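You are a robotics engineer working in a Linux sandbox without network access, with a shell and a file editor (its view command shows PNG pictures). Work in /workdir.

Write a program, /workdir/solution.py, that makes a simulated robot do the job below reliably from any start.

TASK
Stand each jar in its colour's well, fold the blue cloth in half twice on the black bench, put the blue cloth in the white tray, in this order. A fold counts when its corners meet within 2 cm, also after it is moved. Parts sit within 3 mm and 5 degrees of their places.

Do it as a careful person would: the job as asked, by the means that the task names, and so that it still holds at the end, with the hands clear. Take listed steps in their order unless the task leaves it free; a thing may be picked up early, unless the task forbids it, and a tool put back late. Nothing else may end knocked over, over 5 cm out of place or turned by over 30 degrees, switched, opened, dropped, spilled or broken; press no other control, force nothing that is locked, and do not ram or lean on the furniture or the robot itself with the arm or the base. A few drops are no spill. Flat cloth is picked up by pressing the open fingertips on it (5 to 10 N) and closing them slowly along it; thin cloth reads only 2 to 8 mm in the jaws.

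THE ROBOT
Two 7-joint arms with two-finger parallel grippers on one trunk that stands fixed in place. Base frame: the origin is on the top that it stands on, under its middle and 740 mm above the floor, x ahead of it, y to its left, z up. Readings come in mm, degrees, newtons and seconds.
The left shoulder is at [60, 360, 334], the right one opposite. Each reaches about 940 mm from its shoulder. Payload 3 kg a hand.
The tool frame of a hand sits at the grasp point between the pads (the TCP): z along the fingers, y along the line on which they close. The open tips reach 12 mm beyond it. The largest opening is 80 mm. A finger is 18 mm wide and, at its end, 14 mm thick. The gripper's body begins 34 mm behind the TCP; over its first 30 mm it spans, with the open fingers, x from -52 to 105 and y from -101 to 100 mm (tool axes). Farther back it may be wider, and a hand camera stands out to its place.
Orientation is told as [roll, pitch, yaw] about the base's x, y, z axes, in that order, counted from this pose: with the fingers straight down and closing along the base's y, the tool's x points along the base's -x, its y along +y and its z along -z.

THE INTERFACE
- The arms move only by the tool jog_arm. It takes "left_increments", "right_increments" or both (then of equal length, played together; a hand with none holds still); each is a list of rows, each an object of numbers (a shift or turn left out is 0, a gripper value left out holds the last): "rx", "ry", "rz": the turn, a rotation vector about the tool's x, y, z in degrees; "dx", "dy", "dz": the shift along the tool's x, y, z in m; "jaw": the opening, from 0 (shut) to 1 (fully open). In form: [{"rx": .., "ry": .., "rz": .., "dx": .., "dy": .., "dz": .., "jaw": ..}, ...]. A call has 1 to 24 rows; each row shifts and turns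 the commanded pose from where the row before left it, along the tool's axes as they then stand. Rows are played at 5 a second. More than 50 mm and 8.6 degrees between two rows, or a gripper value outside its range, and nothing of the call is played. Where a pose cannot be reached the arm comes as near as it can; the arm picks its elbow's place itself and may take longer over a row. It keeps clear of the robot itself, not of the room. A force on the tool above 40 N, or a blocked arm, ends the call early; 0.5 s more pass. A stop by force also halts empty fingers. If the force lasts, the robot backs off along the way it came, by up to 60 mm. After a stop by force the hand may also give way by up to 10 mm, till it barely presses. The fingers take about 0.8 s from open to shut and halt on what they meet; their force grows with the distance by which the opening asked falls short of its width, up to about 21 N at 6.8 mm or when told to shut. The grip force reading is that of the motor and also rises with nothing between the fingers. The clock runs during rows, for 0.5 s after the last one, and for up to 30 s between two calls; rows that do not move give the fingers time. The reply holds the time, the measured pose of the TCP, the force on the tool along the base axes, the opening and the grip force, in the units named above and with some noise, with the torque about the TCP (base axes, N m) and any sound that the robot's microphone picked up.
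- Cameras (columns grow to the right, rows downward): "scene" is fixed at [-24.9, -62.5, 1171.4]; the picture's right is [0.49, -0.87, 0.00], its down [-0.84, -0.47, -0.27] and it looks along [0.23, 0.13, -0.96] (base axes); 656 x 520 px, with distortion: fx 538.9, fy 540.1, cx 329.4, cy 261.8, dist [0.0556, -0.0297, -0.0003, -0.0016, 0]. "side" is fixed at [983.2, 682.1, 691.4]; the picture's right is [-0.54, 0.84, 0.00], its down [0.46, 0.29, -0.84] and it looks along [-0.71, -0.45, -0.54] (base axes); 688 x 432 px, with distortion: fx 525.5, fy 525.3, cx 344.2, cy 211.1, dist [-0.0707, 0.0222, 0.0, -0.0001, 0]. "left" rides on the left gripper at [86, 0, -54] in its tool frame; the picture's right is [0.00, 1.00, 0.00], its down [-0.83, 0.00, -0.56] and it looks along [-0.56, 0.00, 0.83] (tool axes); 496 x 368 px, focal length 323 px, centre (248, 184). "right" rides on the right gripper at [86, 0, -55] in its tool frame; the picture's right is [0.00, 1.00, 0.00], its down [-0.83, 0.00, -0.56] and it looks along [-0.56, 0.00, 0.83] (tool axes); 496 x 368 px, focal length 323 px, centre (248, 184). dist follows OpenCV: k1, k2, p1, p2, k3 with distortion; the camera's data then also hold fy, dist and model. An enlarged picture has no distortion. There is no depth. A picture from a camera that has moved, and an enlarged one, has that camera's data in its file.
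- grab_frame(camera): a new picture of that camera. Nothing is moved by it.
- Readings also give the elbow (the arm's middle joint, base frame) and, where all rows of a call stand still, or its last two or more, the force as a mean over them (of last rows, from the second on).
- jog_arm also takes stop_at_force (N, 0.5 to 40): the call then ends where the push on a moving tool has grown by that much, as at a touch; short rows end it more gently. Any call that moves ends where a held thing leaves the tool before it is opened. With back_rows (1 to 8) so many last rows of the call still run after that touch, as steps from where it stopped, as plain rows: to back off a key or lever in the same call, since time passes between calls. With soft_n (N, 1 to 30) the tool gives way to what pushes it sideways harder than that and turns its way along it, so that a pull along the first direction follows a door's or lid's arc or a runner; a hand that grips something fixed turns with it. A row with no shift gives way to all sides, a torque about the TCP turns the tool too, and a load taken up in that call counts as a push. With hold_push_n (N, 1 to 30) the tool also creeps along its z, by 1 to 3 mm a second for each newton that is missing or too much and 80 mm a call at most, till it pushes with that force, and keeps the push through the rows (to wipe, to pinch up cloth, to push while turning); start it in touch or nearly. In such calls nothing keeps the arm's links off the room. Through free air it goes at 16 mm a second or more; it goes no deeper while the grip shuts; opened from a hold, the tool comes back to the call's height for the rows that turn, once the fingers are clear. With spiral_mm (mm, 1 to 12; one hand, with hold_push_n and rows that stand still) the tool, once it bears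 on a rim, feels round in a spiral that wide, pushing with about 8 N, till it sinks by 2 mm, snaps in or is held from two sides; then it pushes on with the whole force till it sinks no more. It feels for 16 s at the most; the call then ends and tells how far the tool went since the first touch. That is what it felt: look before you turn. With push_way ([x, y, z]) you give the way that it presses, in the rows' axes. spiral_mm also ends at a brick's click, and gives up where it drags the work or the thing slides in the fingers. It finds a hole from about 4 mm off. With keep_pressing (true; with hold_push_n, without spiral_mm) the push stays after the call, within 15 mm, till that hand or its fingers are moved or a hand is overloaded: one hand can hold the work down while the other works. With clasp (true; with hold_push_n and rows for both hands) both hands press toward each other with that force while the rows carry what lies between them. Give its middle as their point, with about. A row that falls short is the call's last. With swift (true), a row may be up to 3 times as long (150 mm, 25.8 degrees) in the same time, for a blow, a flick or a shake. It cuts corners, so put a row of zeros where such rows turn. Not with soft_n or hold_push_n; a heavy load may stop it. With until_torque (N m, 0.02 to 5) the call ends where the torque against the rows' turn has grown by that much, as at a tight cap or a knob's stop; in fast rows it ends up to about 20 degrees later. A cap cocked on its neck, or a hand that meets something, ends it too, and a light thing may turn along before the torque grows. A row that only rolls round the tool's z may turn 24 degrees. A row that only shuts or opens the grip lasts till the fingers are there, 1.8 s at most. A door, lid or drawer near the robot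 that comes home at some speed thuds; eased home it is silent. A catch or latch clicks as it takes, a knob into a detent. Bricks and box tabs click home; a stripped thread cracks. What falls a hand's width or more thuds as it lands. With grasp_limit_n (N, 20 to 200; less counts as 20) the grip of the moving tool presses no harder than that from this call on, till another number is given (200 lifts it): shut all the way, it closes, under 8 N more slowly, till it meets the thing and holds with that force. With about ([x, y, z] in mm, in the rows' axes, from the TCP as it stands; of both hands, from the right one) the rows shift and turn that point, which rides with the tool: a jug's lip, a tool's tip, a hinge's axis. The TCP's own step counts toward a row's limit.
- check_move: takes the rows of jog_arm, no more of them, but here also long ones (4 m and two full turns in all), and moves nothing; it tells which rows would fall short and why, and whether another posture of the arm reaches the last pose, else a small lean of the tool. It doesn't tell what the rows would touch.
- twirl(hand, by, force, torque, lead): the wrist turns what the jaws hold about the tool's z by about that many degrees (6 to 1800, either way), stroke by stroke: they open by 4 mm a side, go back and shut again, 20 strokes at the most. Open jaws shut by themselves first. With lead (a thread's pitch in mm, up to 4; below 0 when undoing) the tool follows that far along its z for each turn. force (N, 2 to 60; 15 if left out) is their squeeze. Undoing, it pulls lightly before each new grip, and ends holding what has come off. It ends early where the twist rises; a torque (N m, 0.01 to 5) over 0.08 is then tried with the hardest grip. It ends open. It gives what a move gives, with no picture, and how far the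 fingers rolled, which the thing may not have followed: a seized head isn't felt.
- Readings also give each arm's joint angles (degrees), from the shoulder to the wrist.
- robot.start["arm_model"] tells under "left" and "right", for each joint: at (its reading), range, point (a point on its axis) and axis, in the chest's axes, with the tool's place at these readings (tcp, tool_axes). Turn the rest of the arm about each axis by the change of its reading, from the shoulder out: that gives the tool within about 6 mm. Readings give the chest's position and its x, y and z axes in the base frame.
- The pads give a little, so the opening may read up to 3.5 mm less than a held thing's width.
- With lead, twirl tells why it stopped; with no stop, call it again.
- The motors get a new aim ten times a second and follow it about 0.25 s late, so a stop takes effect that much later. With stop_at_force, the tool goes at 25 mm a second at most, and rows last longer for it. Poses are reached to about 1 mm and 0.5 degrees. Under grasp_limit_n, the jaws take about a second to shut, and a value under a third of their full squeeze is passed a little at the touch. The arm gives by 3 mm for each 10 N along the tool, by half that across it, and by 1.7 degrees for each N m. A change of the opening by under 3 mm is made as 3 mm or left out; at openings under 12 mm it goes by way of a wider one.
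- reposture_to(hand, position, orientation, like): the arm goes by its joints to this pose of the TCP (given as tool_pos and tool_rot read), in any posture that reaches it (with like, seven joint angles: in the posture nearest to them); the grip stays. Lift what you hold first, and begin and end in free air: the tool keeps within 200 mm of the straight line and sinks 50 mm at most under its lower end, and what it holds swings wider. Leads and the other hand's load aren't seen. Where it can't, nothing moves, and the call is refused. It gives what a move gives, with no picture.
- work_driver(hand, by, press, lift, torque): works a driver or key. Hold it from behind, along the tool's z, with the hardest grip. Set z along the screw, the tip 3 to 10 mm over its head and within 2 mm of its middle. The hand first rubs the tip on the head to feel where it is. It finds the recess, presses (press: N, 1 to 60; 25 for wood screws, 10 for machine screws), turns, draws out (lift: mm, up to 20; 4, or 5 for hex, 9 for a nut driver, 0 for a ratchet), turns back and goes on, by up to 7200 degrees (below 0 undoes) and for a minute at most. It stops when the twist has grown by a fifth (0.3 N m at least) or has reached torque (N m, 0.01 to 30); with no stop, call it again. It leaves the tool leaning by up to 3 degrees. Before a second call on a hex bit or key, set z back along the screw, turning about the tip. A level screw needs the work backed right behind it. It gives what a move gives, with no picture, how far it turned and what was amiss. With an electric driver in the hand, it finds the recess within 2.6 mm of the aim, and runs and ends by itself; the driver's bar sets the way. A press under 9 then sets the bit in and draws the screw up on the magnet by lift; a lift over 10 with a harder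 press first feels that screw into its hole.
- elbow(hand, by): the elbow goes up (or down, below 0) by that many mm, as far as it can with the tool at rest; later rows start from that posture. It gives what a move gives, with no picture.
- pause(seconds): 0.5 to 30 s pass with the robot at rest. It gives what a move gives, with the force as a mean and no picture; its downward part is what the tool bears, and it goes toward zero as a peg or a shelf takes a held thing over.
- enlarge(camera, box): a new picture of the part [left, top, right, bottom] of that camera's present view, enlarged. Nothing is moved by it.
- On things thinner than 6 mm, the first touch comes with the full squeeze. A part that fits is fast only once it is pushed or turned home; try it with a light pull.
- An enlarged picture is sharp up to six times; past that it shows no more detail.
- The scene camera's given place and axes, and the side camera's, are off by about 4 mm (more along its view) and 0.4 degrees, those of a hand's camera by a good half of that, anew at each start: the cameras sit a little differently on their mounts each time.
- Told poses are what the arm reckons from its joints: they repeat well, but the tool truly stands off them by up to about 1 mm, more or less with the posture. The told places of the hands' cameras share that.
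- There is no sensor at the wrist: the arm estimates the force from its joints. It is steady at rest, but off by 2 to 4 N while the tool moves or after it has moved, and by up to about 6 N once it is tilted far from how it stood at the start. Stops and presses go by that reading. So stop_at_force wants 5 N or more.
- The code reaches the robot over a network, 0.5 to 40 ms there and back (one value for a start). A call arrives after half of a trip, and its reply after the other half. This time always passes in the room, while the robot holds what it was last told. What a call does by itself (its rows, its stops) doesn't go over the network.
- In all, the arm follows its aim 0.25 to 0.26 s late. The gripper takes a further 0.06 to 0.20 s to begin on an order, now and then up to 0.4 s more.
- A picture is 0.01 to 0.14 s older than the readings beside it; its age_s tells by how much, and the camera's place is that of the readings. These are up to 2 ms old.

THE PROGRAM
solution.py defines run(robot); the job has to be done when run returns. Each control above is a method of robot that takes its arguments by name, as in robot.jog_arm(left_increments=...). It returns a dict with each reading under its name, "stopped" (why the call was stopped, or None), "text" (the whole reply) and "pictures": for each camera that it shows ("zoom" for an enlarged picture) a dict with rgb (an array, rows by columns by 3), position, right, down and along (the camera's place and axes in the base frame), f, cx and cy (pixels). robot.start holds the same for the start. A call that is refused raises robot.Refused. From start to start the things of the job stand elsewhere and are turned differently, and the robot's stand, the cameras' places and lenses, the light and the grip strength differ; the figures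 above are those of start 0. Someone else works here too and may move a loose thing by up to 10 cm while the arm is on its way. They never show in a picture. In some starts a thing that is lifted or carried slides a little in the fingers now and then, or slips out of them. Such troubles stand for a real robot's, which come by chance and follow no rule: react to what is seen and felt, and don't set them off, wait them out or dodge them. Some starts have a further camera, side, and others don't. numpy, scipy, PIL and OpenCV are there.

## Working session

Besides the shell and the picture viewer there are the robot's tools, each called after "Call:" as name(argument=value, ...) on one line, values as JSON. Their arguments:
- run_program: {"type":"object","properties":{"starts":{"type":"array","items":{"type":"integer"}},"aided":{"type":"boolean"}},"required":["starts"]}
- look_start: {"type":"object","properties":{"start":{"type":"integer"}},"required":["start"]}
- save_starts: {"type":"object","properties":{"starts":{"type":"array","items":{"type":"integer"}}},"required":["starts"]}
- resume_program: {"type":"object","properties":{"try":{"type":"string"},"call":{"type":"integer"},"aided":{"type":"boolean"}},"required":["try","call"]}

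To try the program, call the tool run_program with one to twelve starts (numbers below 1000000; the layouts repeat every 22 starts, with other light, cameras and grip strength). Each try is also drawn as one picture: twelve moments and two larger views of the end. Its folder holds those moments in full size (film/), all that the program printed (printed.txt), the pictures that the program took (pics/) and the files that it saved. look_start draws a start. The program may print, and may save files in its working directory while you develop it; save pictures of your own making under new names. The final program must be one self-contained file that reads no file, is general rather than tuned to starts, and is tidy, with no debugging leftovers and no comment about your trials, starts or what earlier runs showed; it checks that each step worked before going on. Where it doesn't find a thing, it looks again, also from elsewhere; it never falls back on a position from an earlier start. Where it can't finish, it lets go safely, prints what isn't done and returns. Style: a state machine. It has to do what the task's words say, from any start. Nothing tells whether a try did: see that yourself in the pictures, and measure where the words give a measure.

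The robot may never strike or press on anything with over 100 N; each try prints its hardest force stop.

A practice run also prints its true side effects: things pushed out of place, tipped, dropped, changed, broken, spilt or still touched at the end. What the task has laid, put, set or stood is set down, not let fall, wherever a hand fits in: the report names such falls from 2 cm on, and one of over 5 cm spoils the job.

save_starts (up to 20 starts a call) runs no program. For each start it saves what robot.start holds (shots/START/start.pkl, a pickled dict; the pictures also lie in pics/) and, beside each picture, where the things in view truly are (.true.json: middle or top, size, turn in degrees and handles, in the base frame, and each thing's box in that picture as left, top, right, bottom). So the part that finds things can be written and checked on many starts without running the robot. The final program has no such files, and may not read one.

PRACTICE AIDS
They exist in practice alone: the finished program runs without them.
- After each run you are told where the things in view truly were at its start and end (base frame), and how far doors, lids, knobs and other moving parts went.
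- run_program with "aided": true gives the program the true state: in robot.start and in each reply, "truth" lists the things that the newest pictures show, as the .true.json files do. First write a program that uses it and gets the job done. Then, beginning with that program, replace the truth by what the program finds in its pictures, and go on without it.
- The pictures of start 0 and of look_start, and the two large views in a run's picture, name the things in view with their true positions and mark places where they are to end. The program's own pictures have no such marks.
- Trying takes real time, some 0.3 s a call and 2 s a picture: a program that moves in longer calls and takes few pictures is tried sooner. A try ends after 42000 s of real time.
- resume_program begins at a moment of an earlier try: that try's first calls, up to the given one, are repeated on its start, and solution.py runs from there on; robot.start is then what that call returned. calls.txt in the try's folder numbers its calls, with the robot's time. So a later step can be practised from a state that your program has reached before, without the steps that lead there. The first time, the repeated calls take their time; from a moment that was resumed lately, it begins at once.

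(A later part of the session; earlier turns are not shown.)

Call:
run_program(starts=[3,4,5,6,8,12,13,14,15,16,17,18], aided=true)

```text
start 3: the program ran to its end; ended at 404 s after 270 calls; force stops 0; side effects: none; picture: runs/043_start3/film.png
truly, at the start (base frame, mm): rough paste jar middle [371.0, -95.0, 22.0], turned -80.0 degrees; coarse paste jar middle [446.0, -146.0, 22.0], turned 13.0 degrees; medium paste jar middle [338.0, -217.0, 22.0], turned 34.0 degrees; fine paste jar middle [271.0, 12.0, 22.0], turned -176.0 degrees; blue cloth middle [297.0, 198.0, 22.0], its own corners [[275.0, 81.0, 1.0], [271.0, 218.0, 1.0], [353.0, 297.0, 1.0], [248.0, 239.0, 26.0]], 19% lying open; black bench top [150.0, 200.0, 0.0], turned 90.0 degrees; tray top [331.0, 557.0, 4.0], turned 84.0 degrees; white tray middle [331.0, 557.0, 15.0], turned 84.0 degrees
truly, at the end (base frame, mm): rough paste jar middle [196.0, -210.0, 28.0], turned -94.0 degrees; coarse paste jar middle [196.0, -150.0, 28.0], turned -2.0 degrees; medium paste jar middle [195.0, -90.0, 28.0], turned 19.0 degrees; fine paste jar middle [195.0, -30.0, 28.0], turned -161.0 degrees; blue cloth middle [326.0, 562.0, 8.0], its own corners [[270.0, 645.0, 10.0], [272.0, 650.0, 8.0], [269.0, 652.0, 6.0], [268.0, 651.0, 5.0]], 27% lying open; black bench top [150.0, 200.0, 0.0], turned 90.0 degrees; tray top [331.0, 557.0, 4.0], turned 84.0 degrees; white tray middle [331.0, 557.0, 15.0], turned 84.0 degrees

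start 4: the program ran to its end; ended at 576 s after 347 calls; force stops 0; side effects: none; picture: runs/043_start4/film.png
truly, at the start (base frame, mm): rough paste jar middle [246.0, 75.0, 23.0], turned -139.0 degrees; coarse paste jar middle [296.0, -350.0, 22.0], turned -60.0 degrees; medium paste jar middle [317.0, 22.0, 22.0], turned -111.0 degrees; fine paste jar middle [426.0, -206.0, 22.0], turned 172.0 degrees; blue cloth middle [266.0, 177.0, 20.0], its own corners [[261.0, 82.0, 1.0], [228.0, 200.0, 1.0], [238.0, 293.0, 1.0], [267.0, 243.0, 26.0]], 24% lying open; black bench top [150.0, 150.0, 0.0], turned 90.0 degrees; tray top [305.0, 498.0, 4.0], turned 55.0 degrees
truly, at the end (base frame, mm): rough paste jar middle [196.0, -260.0, 28.0], turned -108.0 degrees; coarse paste jar middle [196.0, -200.0, 28.0], turned -82.0 degrees; medium paste jar middle [197.0, -140.0, 28.0], turned -125.0 degrees; fine paste jar middle [196.0, -80.0, 28.0], turned 157.0 degrees; blue cloth middle [303.0, 506.0, 8.0], its own corners [[297.0, 608.0, 11.0], [297.0, 610.0, 13.0], [293.0, 608.0, 15.0], [291.0, 611.0, 5.0]], 27% lying open; black bench top [150.0, 150.0, 0.0], turned 90.0 degrees; tray top [305.0, 498.0, 4.0], turned 55.0 degrees; white tray middle [305.0, 498.0, 15.0], turned 55.0 degrees

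start 5: the program ran to its end; ended at 378 s after 261 calls; force stops 0; side effects: none; picture: runs/043_start5/film.png
truly, at the start (base frame, mm): rough paste jar middle [280.0, -317.0, 22.0], turned 120.0 degrees; coarse paste jar middle [466.0, -224.0, 22.0], turned -179.0 degrees; medium paste jar middle [378.0, -10.0, 22.0], turned 118.0 degrees; fine paste jar middle [382.0, -102.0, 22.0], turned 131.0 degrees; blue cloth middle [263.0, 199.0, 22.0], its own corners [[306.0, 86.0, 1.0], [248.0, 208.0, 1.0], [272.0, 300.0, 1.0], [255.0, 261.0, 27.0]], 22% lying open; black bench top [150.0, 200.0, 0.0], turned 90.0 degrees; tray top [291.0, 564.0, 4.0], turned 98.0 degrees
truly, at the end (base frame, mm): rough paste jar middle [196.0, -210.0, 28.0], turned 105.0 degrees; coarse paste jar middle [196.0, -150.0, 28.0], turned 165.0 degrees; medium paste jar middle [196.0, -90.0, 28.0], turned 103.0 degrees; fine paste jar middle [196.0, -30.0, 28.0], turned 128.0 degrees; blue cloth middle [286.0, 569.0, 8.0], its own corners [[202.0, 637.0, 5.0], [206.0, 636.0, 7.0], [207.0, 636.0, 8.0], [207.0, 628.0, 11.0]], 27% lying open; black bench top [150.0, 200.0, 0.0], turned 90.0 degrees; tray top [291.0, 564.0, 4.0], turned 98.0 degrees; white tray middle [291.0, 564.0, 15.0], turned 98.0 degrees

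start 6: the program ran to its end; ended at 673 s after 424 calls; force stops 0; side effects: none; picture: runs/043_start6/film.png
truly, at the start (base frame, mm): rough paste jar middle [280.0, -146.0, 22.0], turned 24.0 degrees; coarse paste jar middle [315.0, -81.0, 22.0], turned 101.0 degrees; medium paste jar middle [444.0, -36.0, 22.0], turned 101.0 degrees; fine paste jar middle [218.0, 76.0, 22.0], turned 147.0 degrees; blue cloth middle [285.0, 243.0, 23.0], its own corners [[232.0, 141.0, 1.0], [253.0, 272.0, 1.0], [371.0, 316.0, 1.0], [245.0, 281.0, 27.0]], 19% lying open; black bench top [150.0, 200.0, 0.0], turned 90.0 degrees; tray top [261.0, 575.0, 4.0], turned 99.0 degrees; white tray middle [261.0, 575.0, 15.0], turned 99.0 degrees; paste holder middle [200.0, -120.0, 12.0], turned 90.0 degrees
truly, at the end (base frame, mm): rough paste jar middle [195.0, -210.0, 28.0], turned 84.0 degrees; coarse paste jar middle [196.0, -150.0, 28.0], turned 86.0 degrees; medium paste jar middle [196.0, -90.0, 28.0], turned 86.0 degrees; fine paste jar middle [195.0, -30.0, 28.0], turned 132.0 degrees; blue cloth middle [254.0, 577.0, 8.0], its own corners [[175.0, 642.0, 12.0], [176.0, 647.0, 8.0], [182.0, 653.0, 7.0], [173.0, 648.0, 5.0]], 27% lying open; black bench top [150.0, 200.0, 0.0], turned 90.0 degrees; tray top [261.0, 575.0, 4.0], turned 99.0 degrees; white tray middle [261.0, 575.0, 15.0], turned 99.0 degrees

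start 8: the program ran to its end; ended at 423 s after 277 calls; force stops 0; side effects: none; picture: runs/043_start8/film.png
truly, at the start (base frame, mm): rough paste jar middle [289.0, -25.0, 22.0], turned -88.0 degrees; coarse paste jar middle [357.0, -228.0, 22.0], turned -55.0 degrees; medium paste jar middle [305.0, 78.0, 22.0], turned 106.0 degrees; fine paste jar middle [457.0, -10.0, 22.0], turned -155.0 degrees; blue cloth middle [302.0, 241.0, 25.0], its own corners [[289.0, 120.0, 1.0], [281.0, 258.0, 1.0], [365.0, 338.0, 1.0], [259.0, 304.0, 32.0]], 20% lying open; black bench top [150.0, 200.0, 0.0], turned 90.0 degrees; tray top [162.0, 574.0, 4.0], turned 71.0 degrees
truly, at the end (base frame, mm): rough paste jar middle [196.0, -210.0, 28.0], turned -59.0 degrees; coarse paste jar middle [196.0, -150.0, 28.0], turned -70.0 degrees; medium paste jar middle [197.0, -90.0, 28.0], turned 91.0 degrees; fine paste jar middle [196.0, -31.0, 28.0], turned -171.0 degrees; blue cloth middle [166.0, 579.0, 8.0], its own corners [[126.0, 679.0, 5.0], [130.0, 676.0, 7.0], [126.0, 678.0, 8.0], [123.0, 670.0, 11.0]], 27% lying open; black bench top [150.0, 200.0, 0.0], turned 90.0 degrees; tray top [162.0, 574.0, 4.0], turned 71.0 degrees

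start 12: the program ran to its end; ended at 482 s after 342 calls; force stops 0; side effects: none; picture: runs/043_start12/film.png
truly, at the start (base frame, mm): rough paste jar middle [319.0, -172.0, 22.0], turned 83.0 degrees; coarse paste jar middle [223.0, -295.0, 22.0], turned 121.0 degrees; medium paste jar middle [404.0, -115.0, 22.0], turned 28.0 degrees; fine paste jar middle [378.0, -299.0, 22.0], turned -171.0 degrees; blue cloth middle [339.0, 203.0, 27.0], its own corners [[337.0, 80.0, 1.0], [324.0, 217.0, 1.0], [396.0, 297.0, 1.0], [315.0, 281.0, 40.0]], 18% lying open; black bench top [150.0, 200.0, 0.0], turned 90.0 degrees; tray top [280.0, 550.0, 4.0], turned 103.0 degrees
truly, at the end (base frame, mm): rough paste jar middle [196.0, -210.0, 28.0], turned 68.0 degrees; coarse paste jar middle [197.0, -150.0, 28.0], turned 121.0 degrees; medium paste jar middle [197.0, -90.0, 28.0], turned 12.0 degrees; fine paste jar middle [196.0, -29.0, 28.0], turned 168.0 degrees; blue cloth middle [280.0, 558.0, 8.0], its own corners [[187.0, 609.0, 5.0], [189.0, 612.0, 6.0], [189.0, 612.0, 7.0], [195.0, 608.0, 9.0]], 27% lying open; black bench top [150.0, 200.0, 0.0], turned 90.0 degrees; tray top [280.0, 550.0, 4.0], turned 103.0 degrees; white tray middle [280.0, 550.0, 15.0], turned 103.0 degrees

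start 13: the program ran to its end; ended at 627 s after 397 calls; force stops 1, the hardest at 40 N; side effects: none; picture: runs/043_start13/film.png
truly, at the start (base frame, mm): rough paste jar middle [379.0, -88.0, 22.0], turned 0.0 degrees; coarse paste jar middle [198.0, -287.0, 22.0], turned -145.0 degrees; medium paste jar middle [334.0, -218.0, 22.0], turned -38.0 degrees; fine paste jar middle [310.0, -38.0, 22.0], turned -144.0 degrees; blue cloth middle [327.0, 195.0, 24.0], its own corners [[317.0, 86.0, 1.0], [287.0, 211.0, 1.0], [361.0, 308.0, 1.0], [311.0, 187.0, 51.0]], 20% lying open; black bench top [150.0, 200.0, 0.0], turned 90.0 degrees; tray top [363.0, 520.0, 4.0], turned 82.0 degrees; white tray middle [363.0, 520.0, 15.0], turned 82.0 degrees
truly, at the end (base frame, mm): rough paste jar middle [195.0, -210.0, 28.0], turned -15.0 degrees; coarse paste jar middle [195.0, -150.0, 28.0], turned -145.0 degrees; medium paste jar middle [195.0, -90.0, 28.0], turned -53.0 degrees; fine paste jar middle [195.0, -30.0, 28.0], turned -159.0 degrees; blue cloth middle [356.0, 527.0, 8.0], its own corners [[299.0, 620.0, 5.0], [298.0, 603.0, 17.0], [304.0, 618.0, 10.0], [303.0, 615.0, 7.0]], 27% lying open; black bench top [150.0, 200.0, 0.0], turned 90.0 degrees; tray top [363.0, 520.0, 4.0], turned 82.0 degrees; white tray middle [363.0, 520.0, 15.0], turned 82.0 degrees

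start 14: the program ran to its end; ended at 655 s after 440 calls; force stops 0; side effects: none; picture: runs/043_start14/film.png
truly, at the start (base frame, mm): rough paste jar middle [350.0, -33.0, 22.0], turned 43.0 degrees; coarse paste jar middle [293.0, 35.0, 22.0], turned -97.0 degrees; medium paste jar middle [435.0, -144.0, 22.0], turned 85.0 degrees; fine paste jar middle [416.0, -248.0, 22.0], turned -21.0 degrees; blue cloth middle [292.0, 243.0, 20.0], its own corners [[304.0, 122.0, 1.0], [262.0, 256.0, 1.0], [320.0, 348.0, 1.0], [306.0, 327.0, 32.0]], 20% lying open; black bench top [150.0, 200.0, 0.0], turned 90.0 degrees; tray top [302.0, 518.0, 4.0], turned 85.0 degrees; white tray middle [302.0, 518.0, 15.0], turned 85.0 degrees
truly, at the end (base frame, mm): rough paste jar middle [198.0, -210.0, 28.0], turned 26.0 degrees; coarse paste jar middle [197.0, -149.0, 28.0], turned -126.0 degrees; medium paste jar middle [197.0, -90.0, 28.0], turned 71.0 degrees; fine paste jar middle [196.0, -30.0, 28.0], turned -36.0 degrees; blue cloth middle [303.0, 527.0, 8.0], its own corners [[238.0, 613.0, 5.0], [237.0, 600.0, 10.0], [239.0, 611.0, 8.0], [238.0, 611.0, 7.0]], 27% lying open; black bench top [150.0, 200.0, 0.0], turned 90.0 degrees; tray top [302.0, 518.0, 4.0], turned 85.0 degrees; white tray middle [302.0, 518.0, 15.0], turned 85.0 degrees

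start 15: the program ran to its end; ended at 359 s after 252 calls; force stops 0; side effects: none; picture: runs/043_start15/film.png
truly, at the start (base frame, mm): rough paste jar middle [233.0, -299.0, 22.0], turned 120.0 degrees; coarse paste jar middle [385.0, -209.0, 22.0], turned 76.0 degrees; medium paste jar middle [279.0, -171.0, 22.0], turned -148.0 degrees; fine paste jar middle [358.0, -288.0, 22.0], turned 136.0 degrees; blue cloth middle [366.0, 153.0, 21.0], its own corners [[307.0, 49.0, 1.0], [325.0, 187.0, 1.0], [405.0, 241.0, 1.0], [403.0, 194.0, 46.0]], 24% lying open; black bench top [150.0, 200.0, 0.0], turned 90.0 degrees; tray top [279.0, 529.0, 4.0], turned 110.0 degrees
truly, at the end (base frame, mm): rough paste jar middle [196.0, -209.0, 28.0], turned 44.0 degrees; coarse paste jar middle [195.0, -150.0, 28.0], turned 61.0 degrees; medium paste jar middle [196.0, -89.0, 28.0], turned -88.0 degrees; fine paste jar middle [196.0, -30.0, 28.0], turned 120.0 degrees; blue cloth middle [275.0, 532.0, 8.0], its own corners [[180.0, 579.0, 8.0], [178.0, 577.0, 5.0], [179.0, 567.0, 9.0], [179.0, 572.0, 8.0]], 27% lying open; black bench top [150.0, 200.0, 0.0], turned 90.0 degrees; tray top [279.0, 529.0, 4.0], turned 110.0 degrees; white tray middle [279.0, 529.0, 15.0], turned 110.0 degrees

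start 16: the program ran to its end; ended at 328 s after 224 calls; force stops 0; side effects: none; picture: runs/043_start16/film.png
truly, at the start (base frame, mm): rough paste jar middle [290.0, 61.0, 22.0], turned -79.0 degrees; coarse paste jar middle [338.0, -293.0, 22.0], turned -149.0 degrees; medium paste jar middle [162.0, 135.0, 22.0], turned 175.0 degrees; fine paste jar middle [446.0, -105.0, 22.0], turned -62.0 degrees; blue cloth middle [272.0, 213.0, 24.0], its own corners [[231.0, 102.0, 1.0], [255.0, 242.0, 1.0], [354.0, 299.0, 1.0], [290.0, 303.0, 22.0]], 18% lying open; black bench top [150.0, 200.0, 0.0], turned 90.0 degrees; tray top [296.0, 545.0, 4.0], turned 61.0 degrees; white tray middle [296.0, 545.0, 15.0], turned 61.0 degrees
truly, at the end (base frame, mm): rough paste jar middle [299.0, -249.0, 17.0], turned -162.0 degrees; coarse paste jar middle [196.0, -150.0, 28.0], turned -164.0 degrees; medium paste jar middle [196.0, -90.0, 28.0], turned 161.0 degrees; fine paste jar middle [196.0, -30.0, 28.0], turned -77.0 degrees; blue cloth middle [272.0, 213.0, 24.0], its own corners [[231.0, 102.0, 1.0], [255.0, 242.0, 1.0], [354.0, 299.0, 1.0], [290.0, 303.0, 22.0]], 18% lying open; black bench top [150.0, 200.0, 0.0], turned 90.0 degrees; tray top [296.0, 545.0, 4.0], turned 61.0 degrees; white tray middle [296.0, 545.0, 15.0], turned 61.0 degrees
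Not done: the jars are not all in their wells, and the cloth is not folded.

start 17: the program ran to its end; ended at 755 s after 441 calls; force stops 0; side effects: none; picture: runs/043_start17/film.png
truly, at the start (base frame, mm): rough paste jar middle [376.0, 93.0, 22.0], turned -125.0 degrees; coarse paste jar middle [195.0, 70.0, 22.0], turned -62.0 degrees; medium paste jar middle [426.0, -190.0, 22.0], turned 175.0 degrees; fine paste jar middle [379.0, 12.0, 22.0], turned 1.0 degrees; blue cloth middle [348.0, 245.0, 23.0], its own corners [[324.0, 113.0, 1.0], [315.0, 251.0, 1.0], [412.0, 333.0, 1.0], [346.0, 311.0, 60.0]], 20% lying open; black bench top [150.0, 200.0, 0.0], turned 90.0 degrees; tray top [224.0, 579.0, 4.0], turned 117.0 degrees; white tray middle [224.0, 579.0, 15.0], turned 117.0 degrees
truly, at the end (base frame, mm): rough paste jar middle [196.0, -210.0, 28.0], turned -154.0 degrees; coarse paste jar middle [197.0, -150.0, 28.0], turned -77.0 degrees; medium paste jar middle [197.0, -90.0, 28.0], turned 160.0 degrees; fine paste jar middle [197.0, -30.0, 28.0], turned -15.0 degrees; blue cloth middle [218.0, 580.0, 8.0], its own corners [[124.0, 620.0, 8.0], [126.0, 634.0, 10.0], [119.0, 624.0, 5.0], [125.0, 622.0, 10.0]], 28% lying open; black bench top [150.0, 200.0, 0.0], turned 90.0 degrees; tray top [224.0, 579.0, 4.0], turned 117.0 degrees

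start 18: the program ran to its end; ended at 561 s after 352 calls; force stops 0; side effects: none; picture: runs/043_start18/film.png
truly, at the start (base frame, mm): rough paste jar middle [277.0, -219.0, 22.0], turned -94.0 degrees; coarse paste jar middle [246.0, -307.0, 22.0], turned -79.0 degrees; medium paste jar middle [454.0, 29.0, 22.0], turned 46.0 degrees; fine paste jar middle [166.0, 131.0, 22.0], turned 53.0 degrees; blue cloth middle [359.0, 218.0, 21.0], its own corners [[336.0, 104.0, 1.0], [309.0, 231.0, 3.0], [375.0, 321.0, 1.0], [329.0, 242.0, 58.0]], 19% lying open; black bench top [150.0, 200.0, 0.0], turned 90.0 degrees; tray top [297.0, 576.0, 4.0], turned 87.0 degrees; white tray middle [297.0, 576.0, 15.0], turned 87.0 degrees
truly, at the end (base frame, mm): rough paste jar middle [196.0, -209.0, 28.0], turned -35.0 degrees; coarse paste jar middle [196.0, -150.0, 28.0], turned -94.0 degrees; medium paste jar middle [196.0, -91.0, 28.0], turned 31.0 degrees; fine paste jar middle [196.0, -30.0, 28.0], turned 38.0 degrees; blue cloth middle [291.0, 578.0, 8.0], its own corners [[226.0, 664.0, 5.0], [233.0, 663.0, 7.0], [228.0, 661.0, 7.0], [225.0, 656.0, 9.0]], 27% lying open; black bench top [150.0, 200.0, 0.0], turned 90.0 degrees; tray top [297.0, 576.0, 4.0], turned 87.0 degrees; white tray middle [297.0, 576.0, 15.0], turned 87.0 degrees
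```

```bash
cd /workdir; cat src/40_jars.py
```

```text
# ---------------------------------------------------------------- the jars

PARKED = {hand: at((490, 600 * SIDE[hand]), 400, attitude()) for hand in HANDS}
SURVEYS = [{"left": at((x, left), z, attitude(0, CAMERA_LEAN)),
            "right": at((x, right), z, attitude(0, CAMERA_LEAN))}
           for x, left, right, z in ((440, 420, -110, 360), (510, 200, -260, 300),
                                     (380, 540, 60, 400), (400, 260, -200, 440))]
CALIBRATION_VIEWS = {  # yaw, pitch and distance
    "left": ((-10, 34, 450), (-30, 10, 180), (-130, 15, 180), (-140, 15, 380), (-80, 30, 260), (-100, 0, 220)),
    "right": ((10, 34, 450), (10, 25, 190), (-60, 25, 200), (-60, 34, 380), (50, 20, 260), (0, 10, 240))}


class JarSteps:
    """The states that stand the jars in their wells. The left hand does it; the right one
    only brings a jar nearer that the left cannot reach."""

    def __init__(self, arms):
        self.arms = arms
        self.wells, self.jars = {}, {}
        self.put, self.seated = set(), set()
        self.heap = None
        self.colour = self.hand = self.well_attitude = None
        self.surveys = 0
        self.tries = dict.fromkeys(JAR_COLOURS, 0)

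    def note_wells(self, view):
        for colour in set(JAR_COLOURS) - self.seated:
            ring = find_ring(view, colour)
            if ring is not None:
                self.wells[colour] = ring

    def note_jars(self, view):
        """Notes of each jar in view whether it is in its well, or else where it stands."""
        for colour in JAR_COLOURS:
            well = find_seated_jar(view, colour)
            if well is not None and colour in self.put:
                self.wells[colour] = well
                self.seated.add(colour)
                self.jars.pop(colour, None)
            elif (lid := find_lid(view, colour)) is not None:
                self.seated.discard(colour)
                self.jars[colour] = lid
            elif colour not in self.seated and (lying := find_lying_jar(view, colour)):
                self.jars.setdefault(colour, lying[0])

    def obstacles(self):
        """Rows of x, y and radius for all that stands about, but for the jar in work."""
        discs = [(*xy, LID_RADIUS) for colour, xy in self.jars.items() if colour != self.colour]
        discs += [(*xy, 48.0) for xy in self.wells.values()]
        if self.heap is not None:
            discs += [(*xy, 0.0) for xy in self.heap[::4]]
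        return np.array(discs)

    def room(self, start, end):
        discs = self.obstacles()
        return (gap_to_line(discs[:, :2], start, end) - discs[:, 2]).min()

    def survey(self):
        """Looks over the bench with both hands' cameras, from another place each time."""
        arms = self.arms
        poses = SURVEYS[self.surveys % len(SURVEYS)]
        self.surveys += 1
        arms.rise(TRAVEL_Z + 50, *HANDS)
        arms.move({hand: [poses[hand]] for hand in HANDS}, opening=60)
        for hand in HANDS:
            arms.untwist(hand)
        views = [arms.look(hand) for hand in ("right", "left")]
        for view in views:
            self.note_wells(view)
        for view in views:
            self.note_jars(view)
        self.heap = max((o for o in map(find_cloth, views) if o is not None), key=area, default=None)
        DEV.log("survey", list(self.wells), list(self.jars), self.seated)  # DEV
        if len(self.wells) < len(JAR_COLOURS):
            return self.survey
        return self.calibrate

    def calibrate(self):
        """Views the wells from several sides to learn how each hand's camera truly sits."""
        arms = self.arms
        middle = np.append(np.mean(list(self.wells.values()), 0), HOLDER_TOP)
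        for hand in [hand for hand in ("right", "left") if hand not in arms.fix]:
            self.park(OTHER[hand])
            pictures = []
            for yaw, pitch, distance in CALIBRATION_VIEWS[hand]:
                pose = eased(hand, looking_at(middle, distance, yaw, pitch))
                if arms.can_reach({hand: [pose]}) and not arms.play({hand: [pose]}):
                    pictures.append(arms.look(hand).picture)
                if len(pictures) > 3 and (fix := calibrated(pictures)) is not None:
                    arms.fix[hand] = fix
                    DEV.log("fix", hand, fix, len(pictures))  # DEV
                    for picture in pictures:
                        self.note_wells(View(picture, fix))
                    break
        return self.choose_jar if "left" in arms.fix else self.survey

    def park(self, hand):
        if norm(self.arms.aim[hand].p - PARKED[hand].p) > 20:
            self.arms.rise(TRAVEL_Z + 50, hand)
            self.arms.go(hand, PARKED[hand])
            self.arms.untwist(hand)

    def choose_jar(self):
        """Of the jars that were tried least, takes next the one with the most room about it."""
        if len(self.seated) == len(JAR_COLOURS):
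            return self.check_jars
        if not self.jars:
            return self.survey

        def merit(colour):
            self.colour = colour
            return -self.tries[colour], self.room(self.jars[colour], self.jars[colour])

        self.colour = max(self.jars, key=merit)
        self.tries[self.colour] += 1
        return self.approach_jar

    def grasp_attitudes(self, hand, xy):
        """Ways to turn the hand over a jar: those with room for the fingers come first. A lean
        is the last resort; it keeps the wrist off the other arm's shoulder."""
        def merit(yaw):
            reach = 37 * towards(yaw + 90)
            room = min(self.room(xy + reach, xy + reach), self.room(xy - reach, xy - reach))
            return min(room, 30) - 0.05 * abs(yaw + 100 * SIDE[hand])

        yaws = sorted((SIDE[hand] * yaw for yaw in range(-180, 1, 15)), key=merit, reverse=True)
        return [attitude(yaw, pitch) for pitch in (0, -14) for yaw in yaws]

    def come_over(self, xy, z, attitudes):
        """Brings over that place the first hand that can go down to z there in one of
        attitudes(hand); tells whether there is one."""
        arms = self.arms
        for hand in HANDS:
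            self.park(OTHER[hand])
            now = arms.aim[hand]
            for R in attitudes(hand):
                way = [at(now.p, max(now.p[2], TRAVEL_Z), now.R), at(xy, TRAVEL_Z, R), at(xy, 85, R)]
                if arms.can_reach({hand: way + [at(xy, z, R)]}):
                    self.hand = hand
                    arms.go(hand, *way, opening=60)
                    return True
        return False

    def approach_jar(self):
        xy = self.jars[self.colour]
        if not self.come_over(xy, JAR_GRIP_Z, lambda hand: self.grasp_attitudes(hand, xy)):
            del self.jars[self.colour]
            raise Trouble("no hand reaches the %s jar" % self.colour)
        return self.grasp_jar

    def grasp_jar(self):
        """Looks before the fingers go down and again before they shut."""
        arms, hand, colour = self.arms, self.hand, self.colour
        R, expected = arms.aim[hand].R, self.jars.pop(colour)
        view = arms.look(hand)
        xy = find_lid(view, colour)
        if xy is None:
            arms.go(hand, eased(hand, looking_at([*expected, LID_RADIUS], 260, yaw_of(hand, R), 25)))
            return self.grasp_lying_jar
        self.jars[colour] = xy
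        if norm(xy - expected) > 15:
            return self.approach_jar
        arms.go(hand, at(xy, 62, R))
        met = arms.feel(hand, at(xy, JAR_GRIP_Z, R), 8)
        between_fingers = find_lid(arms.look(hand), colour)
        DEV.log("grasp", colour, xy, between_fingers, met)  # DEV
        if arms.pose(hand).p[2] > JAR_GRIP_Z + 4 or (between_fingers is not None and norm(between_fingers - xy) > 6):
            arms.go(hand, at(xy, 85, R))
            return self.grasp_jar
        arms.grip(0, hand)
        if not self.holds_jar():
            raise Trouble("the %s jar is not in the fingers" % colour)
        del self.jars[colour]
        return self.carry_jar if hand == "left" and R[2, 2] < -0.99 else self.bring_jar_nearer

    def grasp_lying_jar(self):
        """Takes a jar that lies on its side by the lid. Where there is room the hand leans over
        the lid's top, so that it can turn the jar upright."""
        arms, colour = self.arms, self.colour
        view = arms.look(self.hand)
        lying = find_lying_jar(view, colour)
        if lying is None or find_lid(view, colour) is not None:
            self.note_jars(view)
            return self.survey
        lid, axis = lying
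        xy = lid - 4 * towards(axis)

        def easy(hand, *yaws):
            return [yaw for yaw in yaws if abs(wrapped(yaw + 80 * SIDE[hand])) <= 91]

        leaning = (self.room(lid + 50 * towards(axis), lid + 110 * towards(axis)) > 25 and self.come_over(
            xy, LYING_GRIP_Z, lambda hand: [attitude(yaw, -24) for yaw in easy(hand, axis + 180) if hand == "left"]))
        if not (leaning or self.come_over(xy, LYING_GRIP_Z, lambda hand: map(attitude, easy(hand, axis, axis + 180)))):
            raise Trouble("no hand reaches the %s jar" % colour)
        hand, R = self.hand, arms.aim[self.hand].R
        seen = find_lying_lid(arms.look(hand), colour, axis)
        DEV.log("lying", lid, axis, seen, leaning, hand)  # DEV
        if seen is None or norm(seen - lid) > 12:
            return self.survey
        xy = seen - 3 * towards(axis)
        arms.go(hand, at(xy, 52, R), opening=54)
        arms.feel(hand, at(xy, LYING_GRIP_Z, R), 8)
        arms.grip(0, hand)
        if not self.holds_jar():
            raise Trouble("the %s jar is not in the fingers" % colour)
        spot = max((np.array([450.0, y]) for y in range(-150, 251, 20)),
                   key=lambda spot: min(self.room(spot - [110, 0], spot), 60) - 0.02 * norm(spot - xy))
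        if leaning:
            self.set_jar_down(spot, attitude(0, 62), JAR_GRIP_Z - 3)
        else:
            self.set_jar_down(spot, turned(R, 175 - axis), LYING_GRIP_Z)
        return self.approach_jar

    def holds_jar(self):
        return abs(self.arms.opening(self.hand) - 2 * LID_RADIUS) < 4.5

    def carrying_way(self, goal, R, z=JAR_GRIP_Z):
        """The way to a place with the jar in hand: round what stands about and just off the
        bench, or over it where there is no such way."""
        now = self.arms.aim[self.hand]
        start = now.p[:2]

        def clear(via):
            return min(self.room(start + min(norm(via - start), 20) * unit(via - start), via),
                       self.room(via, goal)) > 42

        vias = [np.array([x, y], float) for x in range(290, 491, 25) for y in range(-350, 201, 25)]
        vias = [(start + goal) / 2] + sorted(vias, key=lambda via: norm(via - start) + norm(goal - via))
        via = next(filter(clear, vias), None)
        if via is None or now.p[2] > z + 25:
            return [at(start, z + 55, now.R), at(goal, z + 55, R)]
        halfway = between(self.hand, now, at(goal, z, R), 2)[0]
        return [at(start, z + 10, now.R), at(via, z + 10, halfway.R), at(goal, z + 10, R)]

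    def set_jar_down(self, spot, R, z):
        """Sets the jar in hand down there by feel, and backs off along the fingers."""
        arms, hand = self.arms, self.hand
        arms.go(hand, *self.carrying_way(spot, R, max(z, JAR_GRIP_Z)), at(spot, z + 10, R), step=35.0)
        arms.feel(hand, at(spot, z - 0.5, R), 6, step=2.0)
        arms.grip(60, hand)
        arms.go(hand, shifted(arms.aim[hand], -45 * R[:, 2]))
        arms.rise(TRAVEL_Z, hand)
        self.jars[self.colour] = spot

    def bring_jar_nearer(self):
        """Stands the jar in hand on the nearest free spot that the left hand can come to."""
        now = self.arms.aim[self.hand]
        spots = [np.array([x, y], float) for x in range(290, 451, 20) for y in range(-150, 151, 20)]
        spot = max(spots, key=lambda xy: min(self.room(xy, xy + 60 * now.R[:2, 0]), 70) - 0.02 * norm(xy - now.p[:2]))
        self.set_jar_down(spot, now.R, JAR_GRIP_Z)
        return self.approach_jar

    def carry_jar(self):
        arms, well = self.arms, self.wells[self.colour]
        before = well + [95, 0]
        over = HOLDER_TOP + JAR_GRIP_Z + 13
        for yaw in (-120, -105, -135, -90, -70):
            R = attitude(yaw)
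            way = self.carrying_way(before, R)
            height = max(over, way[-1].p[2])
            way += [at(before, height, R), at(well, height, R), at(well, over, R)]
            if arms.can_reach({"left": way + [at(well, WELL_FLOOR + JAR_GRIP_Z, R)]}):
                arms.go("left", *way, step=35.0)
                return self.seat_jar
        raise Trouble("the %s well is out of reach" % self.colour)

    def seat_jar(self):
        """Sets the jar's foot over the ring by sight and lowers it by feel."""
        arms, colour = self.arms, self.colour
        R, drop = arms.aim["left"].R, JAR_GRIP_Z
        for nudge in ((0, 0), (0, 0), (1.5, 0), (-1.5, 0), (0, 1.5), (0, -1.5)):
            if not self.holds_jar():
                raise Trouble("the %s jar has slipped out" % colour)
            view, expected = arms.look("left"), self.wells[colour]
            self.note_wells(view)
            offset = foot_offset(view, arms.pose("left"), drop)
            DEV.log("seat", colour, expected, self.wells[colour], offset)  # DEV
            if norm(self.wells[colour] - expected) > 10:
                arms.rise(JAR_GRIP_Z + 62, "left")
                return self.carry_jar
            xy = self.wells[colour] + R[:2, :2] @ nudge - (0 if offset is None else offset)
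            arms.go("left", at(xy, HOLDER_TOP + drop + 5, R))
            if not arms.feel("left", at(xy, HOLDER_TOP + drop - 6, R), 6, step=2.0):
                arms.feel("left", at(xy, WELL_FLOOR + drop, R), 7, step=2.5)
            z = arms.pose("left").p[2]
            if z < WELL_FLOOR + drop + 7 and self.holds_jar():
                return self.release_jar
            drop = max(JAR_GRIP_Z, z - HOLDER_TOP)
            arms.rise(HOLDER_TOP + drop + 13, "left")
        raise Trouble("the %s jar does not go in" % colour)

    def release_jar(self):
        arms = self.arms
        arms.grip(46, "left")
        self.put.add(self.colour)
        arms.rise(TRAVEL_Z, "left")
        view = arms.look("left")
        self.note_wells(view)
        self.note_jars(view)
        DEV.log("released", self.colour, self.seated, self.jars, {k: (t["centre"], t["tilt"]) for k, t in DEV.truth.items() if "jar" in k})  # DEV
        return self.choose_jar

    def check_jars(self):
        """Looks down on the holder once more, to see all four jars in their wells."""
        arms = self.arms
        middle = np.append(np.mean(list(self.wells.values()), 0), HOLDER_TOP)
        arms.go("left", looking_at(middle, 260, -50, 25))
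        self.seated.clear()
        view = arms.look("left")
        self.note_wells(view)
        self.note_jars(view)
        DEV.log("check", self.wells, self.seated, self.jars)  # DEV
        return None if len(self.seated) == len(JAR_COLOURS) else self.survey

    def give_up(self):
        self.recover()
        for hand in HANDS:
            self.park(hand)

    def recover(self):
        """Puts down a jar that is still held, and looks afresh."""
        if self.hand and self.holds_jar():
            self.bring_jar_nearer()
        elif self.hand:
            self.arms.grip(50, self.hand)
        return self.survey
```

```bash
cd /workdir; grep -v "^  t" runs/043_start16/log.txt | cut -c1-170 | head -120
```

```text
STATE survey
  pic 0 right [[231, 102, 1], [255, 242, 1], [354, 299, 1], [290, 303, 22]] 71.0 0.18
  pic 1 left
survey ['green', 'purple', 'red', 'yellow'] ['green', 'yellow', 'red', 'purple'] set()
STATE calibrate
  pic 2 right
  pic 3 right
  pic 4 right
  pic 5 right
fix right [ 2.  -0.   1.5 -0.1  0.2  0. ] 4
untwisted right [-28.8, -12.0, -0.4, 121.8, -0.2, 70.2, -29.1] [-29.167613379577798, 0, 0, 135, 0, 45, -29.167613379577798]
  pic 6 left
  pic 7 left
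  pic 8 left
  pic 9 left
fix left [-1.1 -2.5  1.2 -0.1  0.   0. ] 4
STATE choose_jar
STATE approach_jar
STATE grasp_jar
  pic 10 left
  pic 11 left
grasp green [ 446.7 -103.6] [ 446.8 -102.1] False
STATE carry_jar
STATE seat_jar
  pic 12 left
seat green [196.2 -29.6] [196.5 -29.8] [-0.1 -0.2]
STATE release_jar
  pic 13 left
released green {'green'} {'yellow': array([161.5, 136.7]), 'red': array([ 336.4, -298.3]), 'purple': array([287.5,  57.5])} {'rough paste jar': ([290.0, 61.0, 22.0], 0), 
STATE choose_jar
STATE approach_jar
STATE grasp_jar
  pic 14 left
  pic 15 left
grasp red [ 338.6 -291.4] [ 338.8 -290.9] False
STATE carry_jar
STATE seat_jar
  pic 16 left
seat red [ 195.8 -150.2] [ 196.4 -149.4] [-0.  -0.1]
  pic 17 left
seat red [ 196.4 -149.4] [ 196.3 -149.6] [-0.1 -0.2]
STATE release_jar
  pic 18 left
released red {'green', 'red'} {'yellow': array([161.5, 136.7]), 'purple': array([287.5,  57.5])} {'rough paste jar': ([290.0, 61.0, 22.0], 0), 'coarse paste jar': ([196.0
STATE choose_jar
STATE approach_jar
STATE grasp_jar
  pic 19 left
STATE approach_jar
STATE grasp_jar
  pic 20 left
STATE approach_jar
STATE grasp_jar
  pic 21 left
  pic 22 left
grasp purple [343.6   2.7] [343.8   4.5] False
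STATE carry_jar
TROUBLE a move ended early: stopped in row 13 (left hand): the held thing left the tool; the commanded pose is now the measured one
STATE recover
STATE survey
  pic 23 right
  pic 24 left
survey ['green', 'purple', 'red', 'yellow'] ['yellow', 'purple'] {'green', 'red'}
STATE calibrate
STATE choose_jar
STATE approach_jar
STATE grasp_jar
  pic 25 right
  pic 26 right
grasp yellow [161.4 134.3] [161.8 132.5] False
STATE bring_jar_nearer
STATE approach_jar
STATE grasp_jar
  pic 27 left
  pic 28 left
grasp yellow [309.6  72.2] [309.9  73.9] False
STATE carry_jar
STATE seat_jar
  pic 29 left
seat yellow [196.5 -89.8] [196.4 -89.6] [-1.2 -2.1]
STATE release_jar
  pic 30 left
released yellow {'green', 'red', 'yellow'} {'purple': array([ 303.1, -264.9])} {'rough paste jar': ([299.0, -249.0, 17.0], 88), 'coarse paste jar': ([196.0, -150.0, 28.0]
STATE choose_jar
STATE approach_jar
STATE grasp_jar
  pic 31 left
SHORT 3 ['clock: 130.4', 'left hand out of reach, approached as far as the arm can: row 3 (row 3: the arm would meet the other arm; short by 35.0 mm and 8.0 degrees)', "l
TROUBLE a move ended early: fell short
STATE recover
STATE survey
untwisted left [-72.4, -20.0, 45.1, 122.1, -4.2, 101.3, -32.8] [-29.116489977169447, 0, 0, 135, 0, 45, -29.396814353753637]
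untwisted right [1.5, 12.5, 46.4, 96.7, 16.0, 97.3, 47.7] [52.558597755038505, 0, 0, 135, 0, 45, 52.51408223677784]
  pic 32 right
  pic 33 left
survey ['green', 'purple', 'red', 'yellow'] ['purple'] {'green', 'red', 'yellow'}
STATE calibrate
STATE choose_jar
STATE approach_jar
STATE grasp_jar
  pic 34 left
SHORT 3 ['clock: 155.2', 'left hand out of reach, approached as far as the arm can: row 3 (row 3: the arm would meet the other arm; short by 10.0 mm and 2.0 degrees)', "l
TROUBLE a move ended early: fell short
STATE recover
STATE survey
untwisted left [35.3, -15.9, -20.8, 117.1, 4.1, 110.3, 17.5] [16.389540334034784, 0, 0, 135, 0, 45, 16.389540334034784]
  pic 35 right
  pic 36 left
survey ['green', 'purple', 'red', 'yellow'] ['purple'] {'green', 'red', 'yellow'}
STATE calibrate
STATE choose_jar
STATE approach_jar
STATE grasp_jar
  pic 37 left
SHORT 3 ['clock: 175.3', 'left hand out of reach, approached as far as the arm can: row 3 (row 3: the arm would meet the other arm; short by 10.0 mm and 2.0 degrees)', "l
TROUBLE a move ended early: fell short
STATE recover
STATE survey
untwisted left [-18.0, -7.6, 10.6, 120.8, -3.1, 100.2, -7.4] [-8.972626614896393, 0, 0, 135, 0, 45, -8.972626614896393]
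  pic 38 right
```

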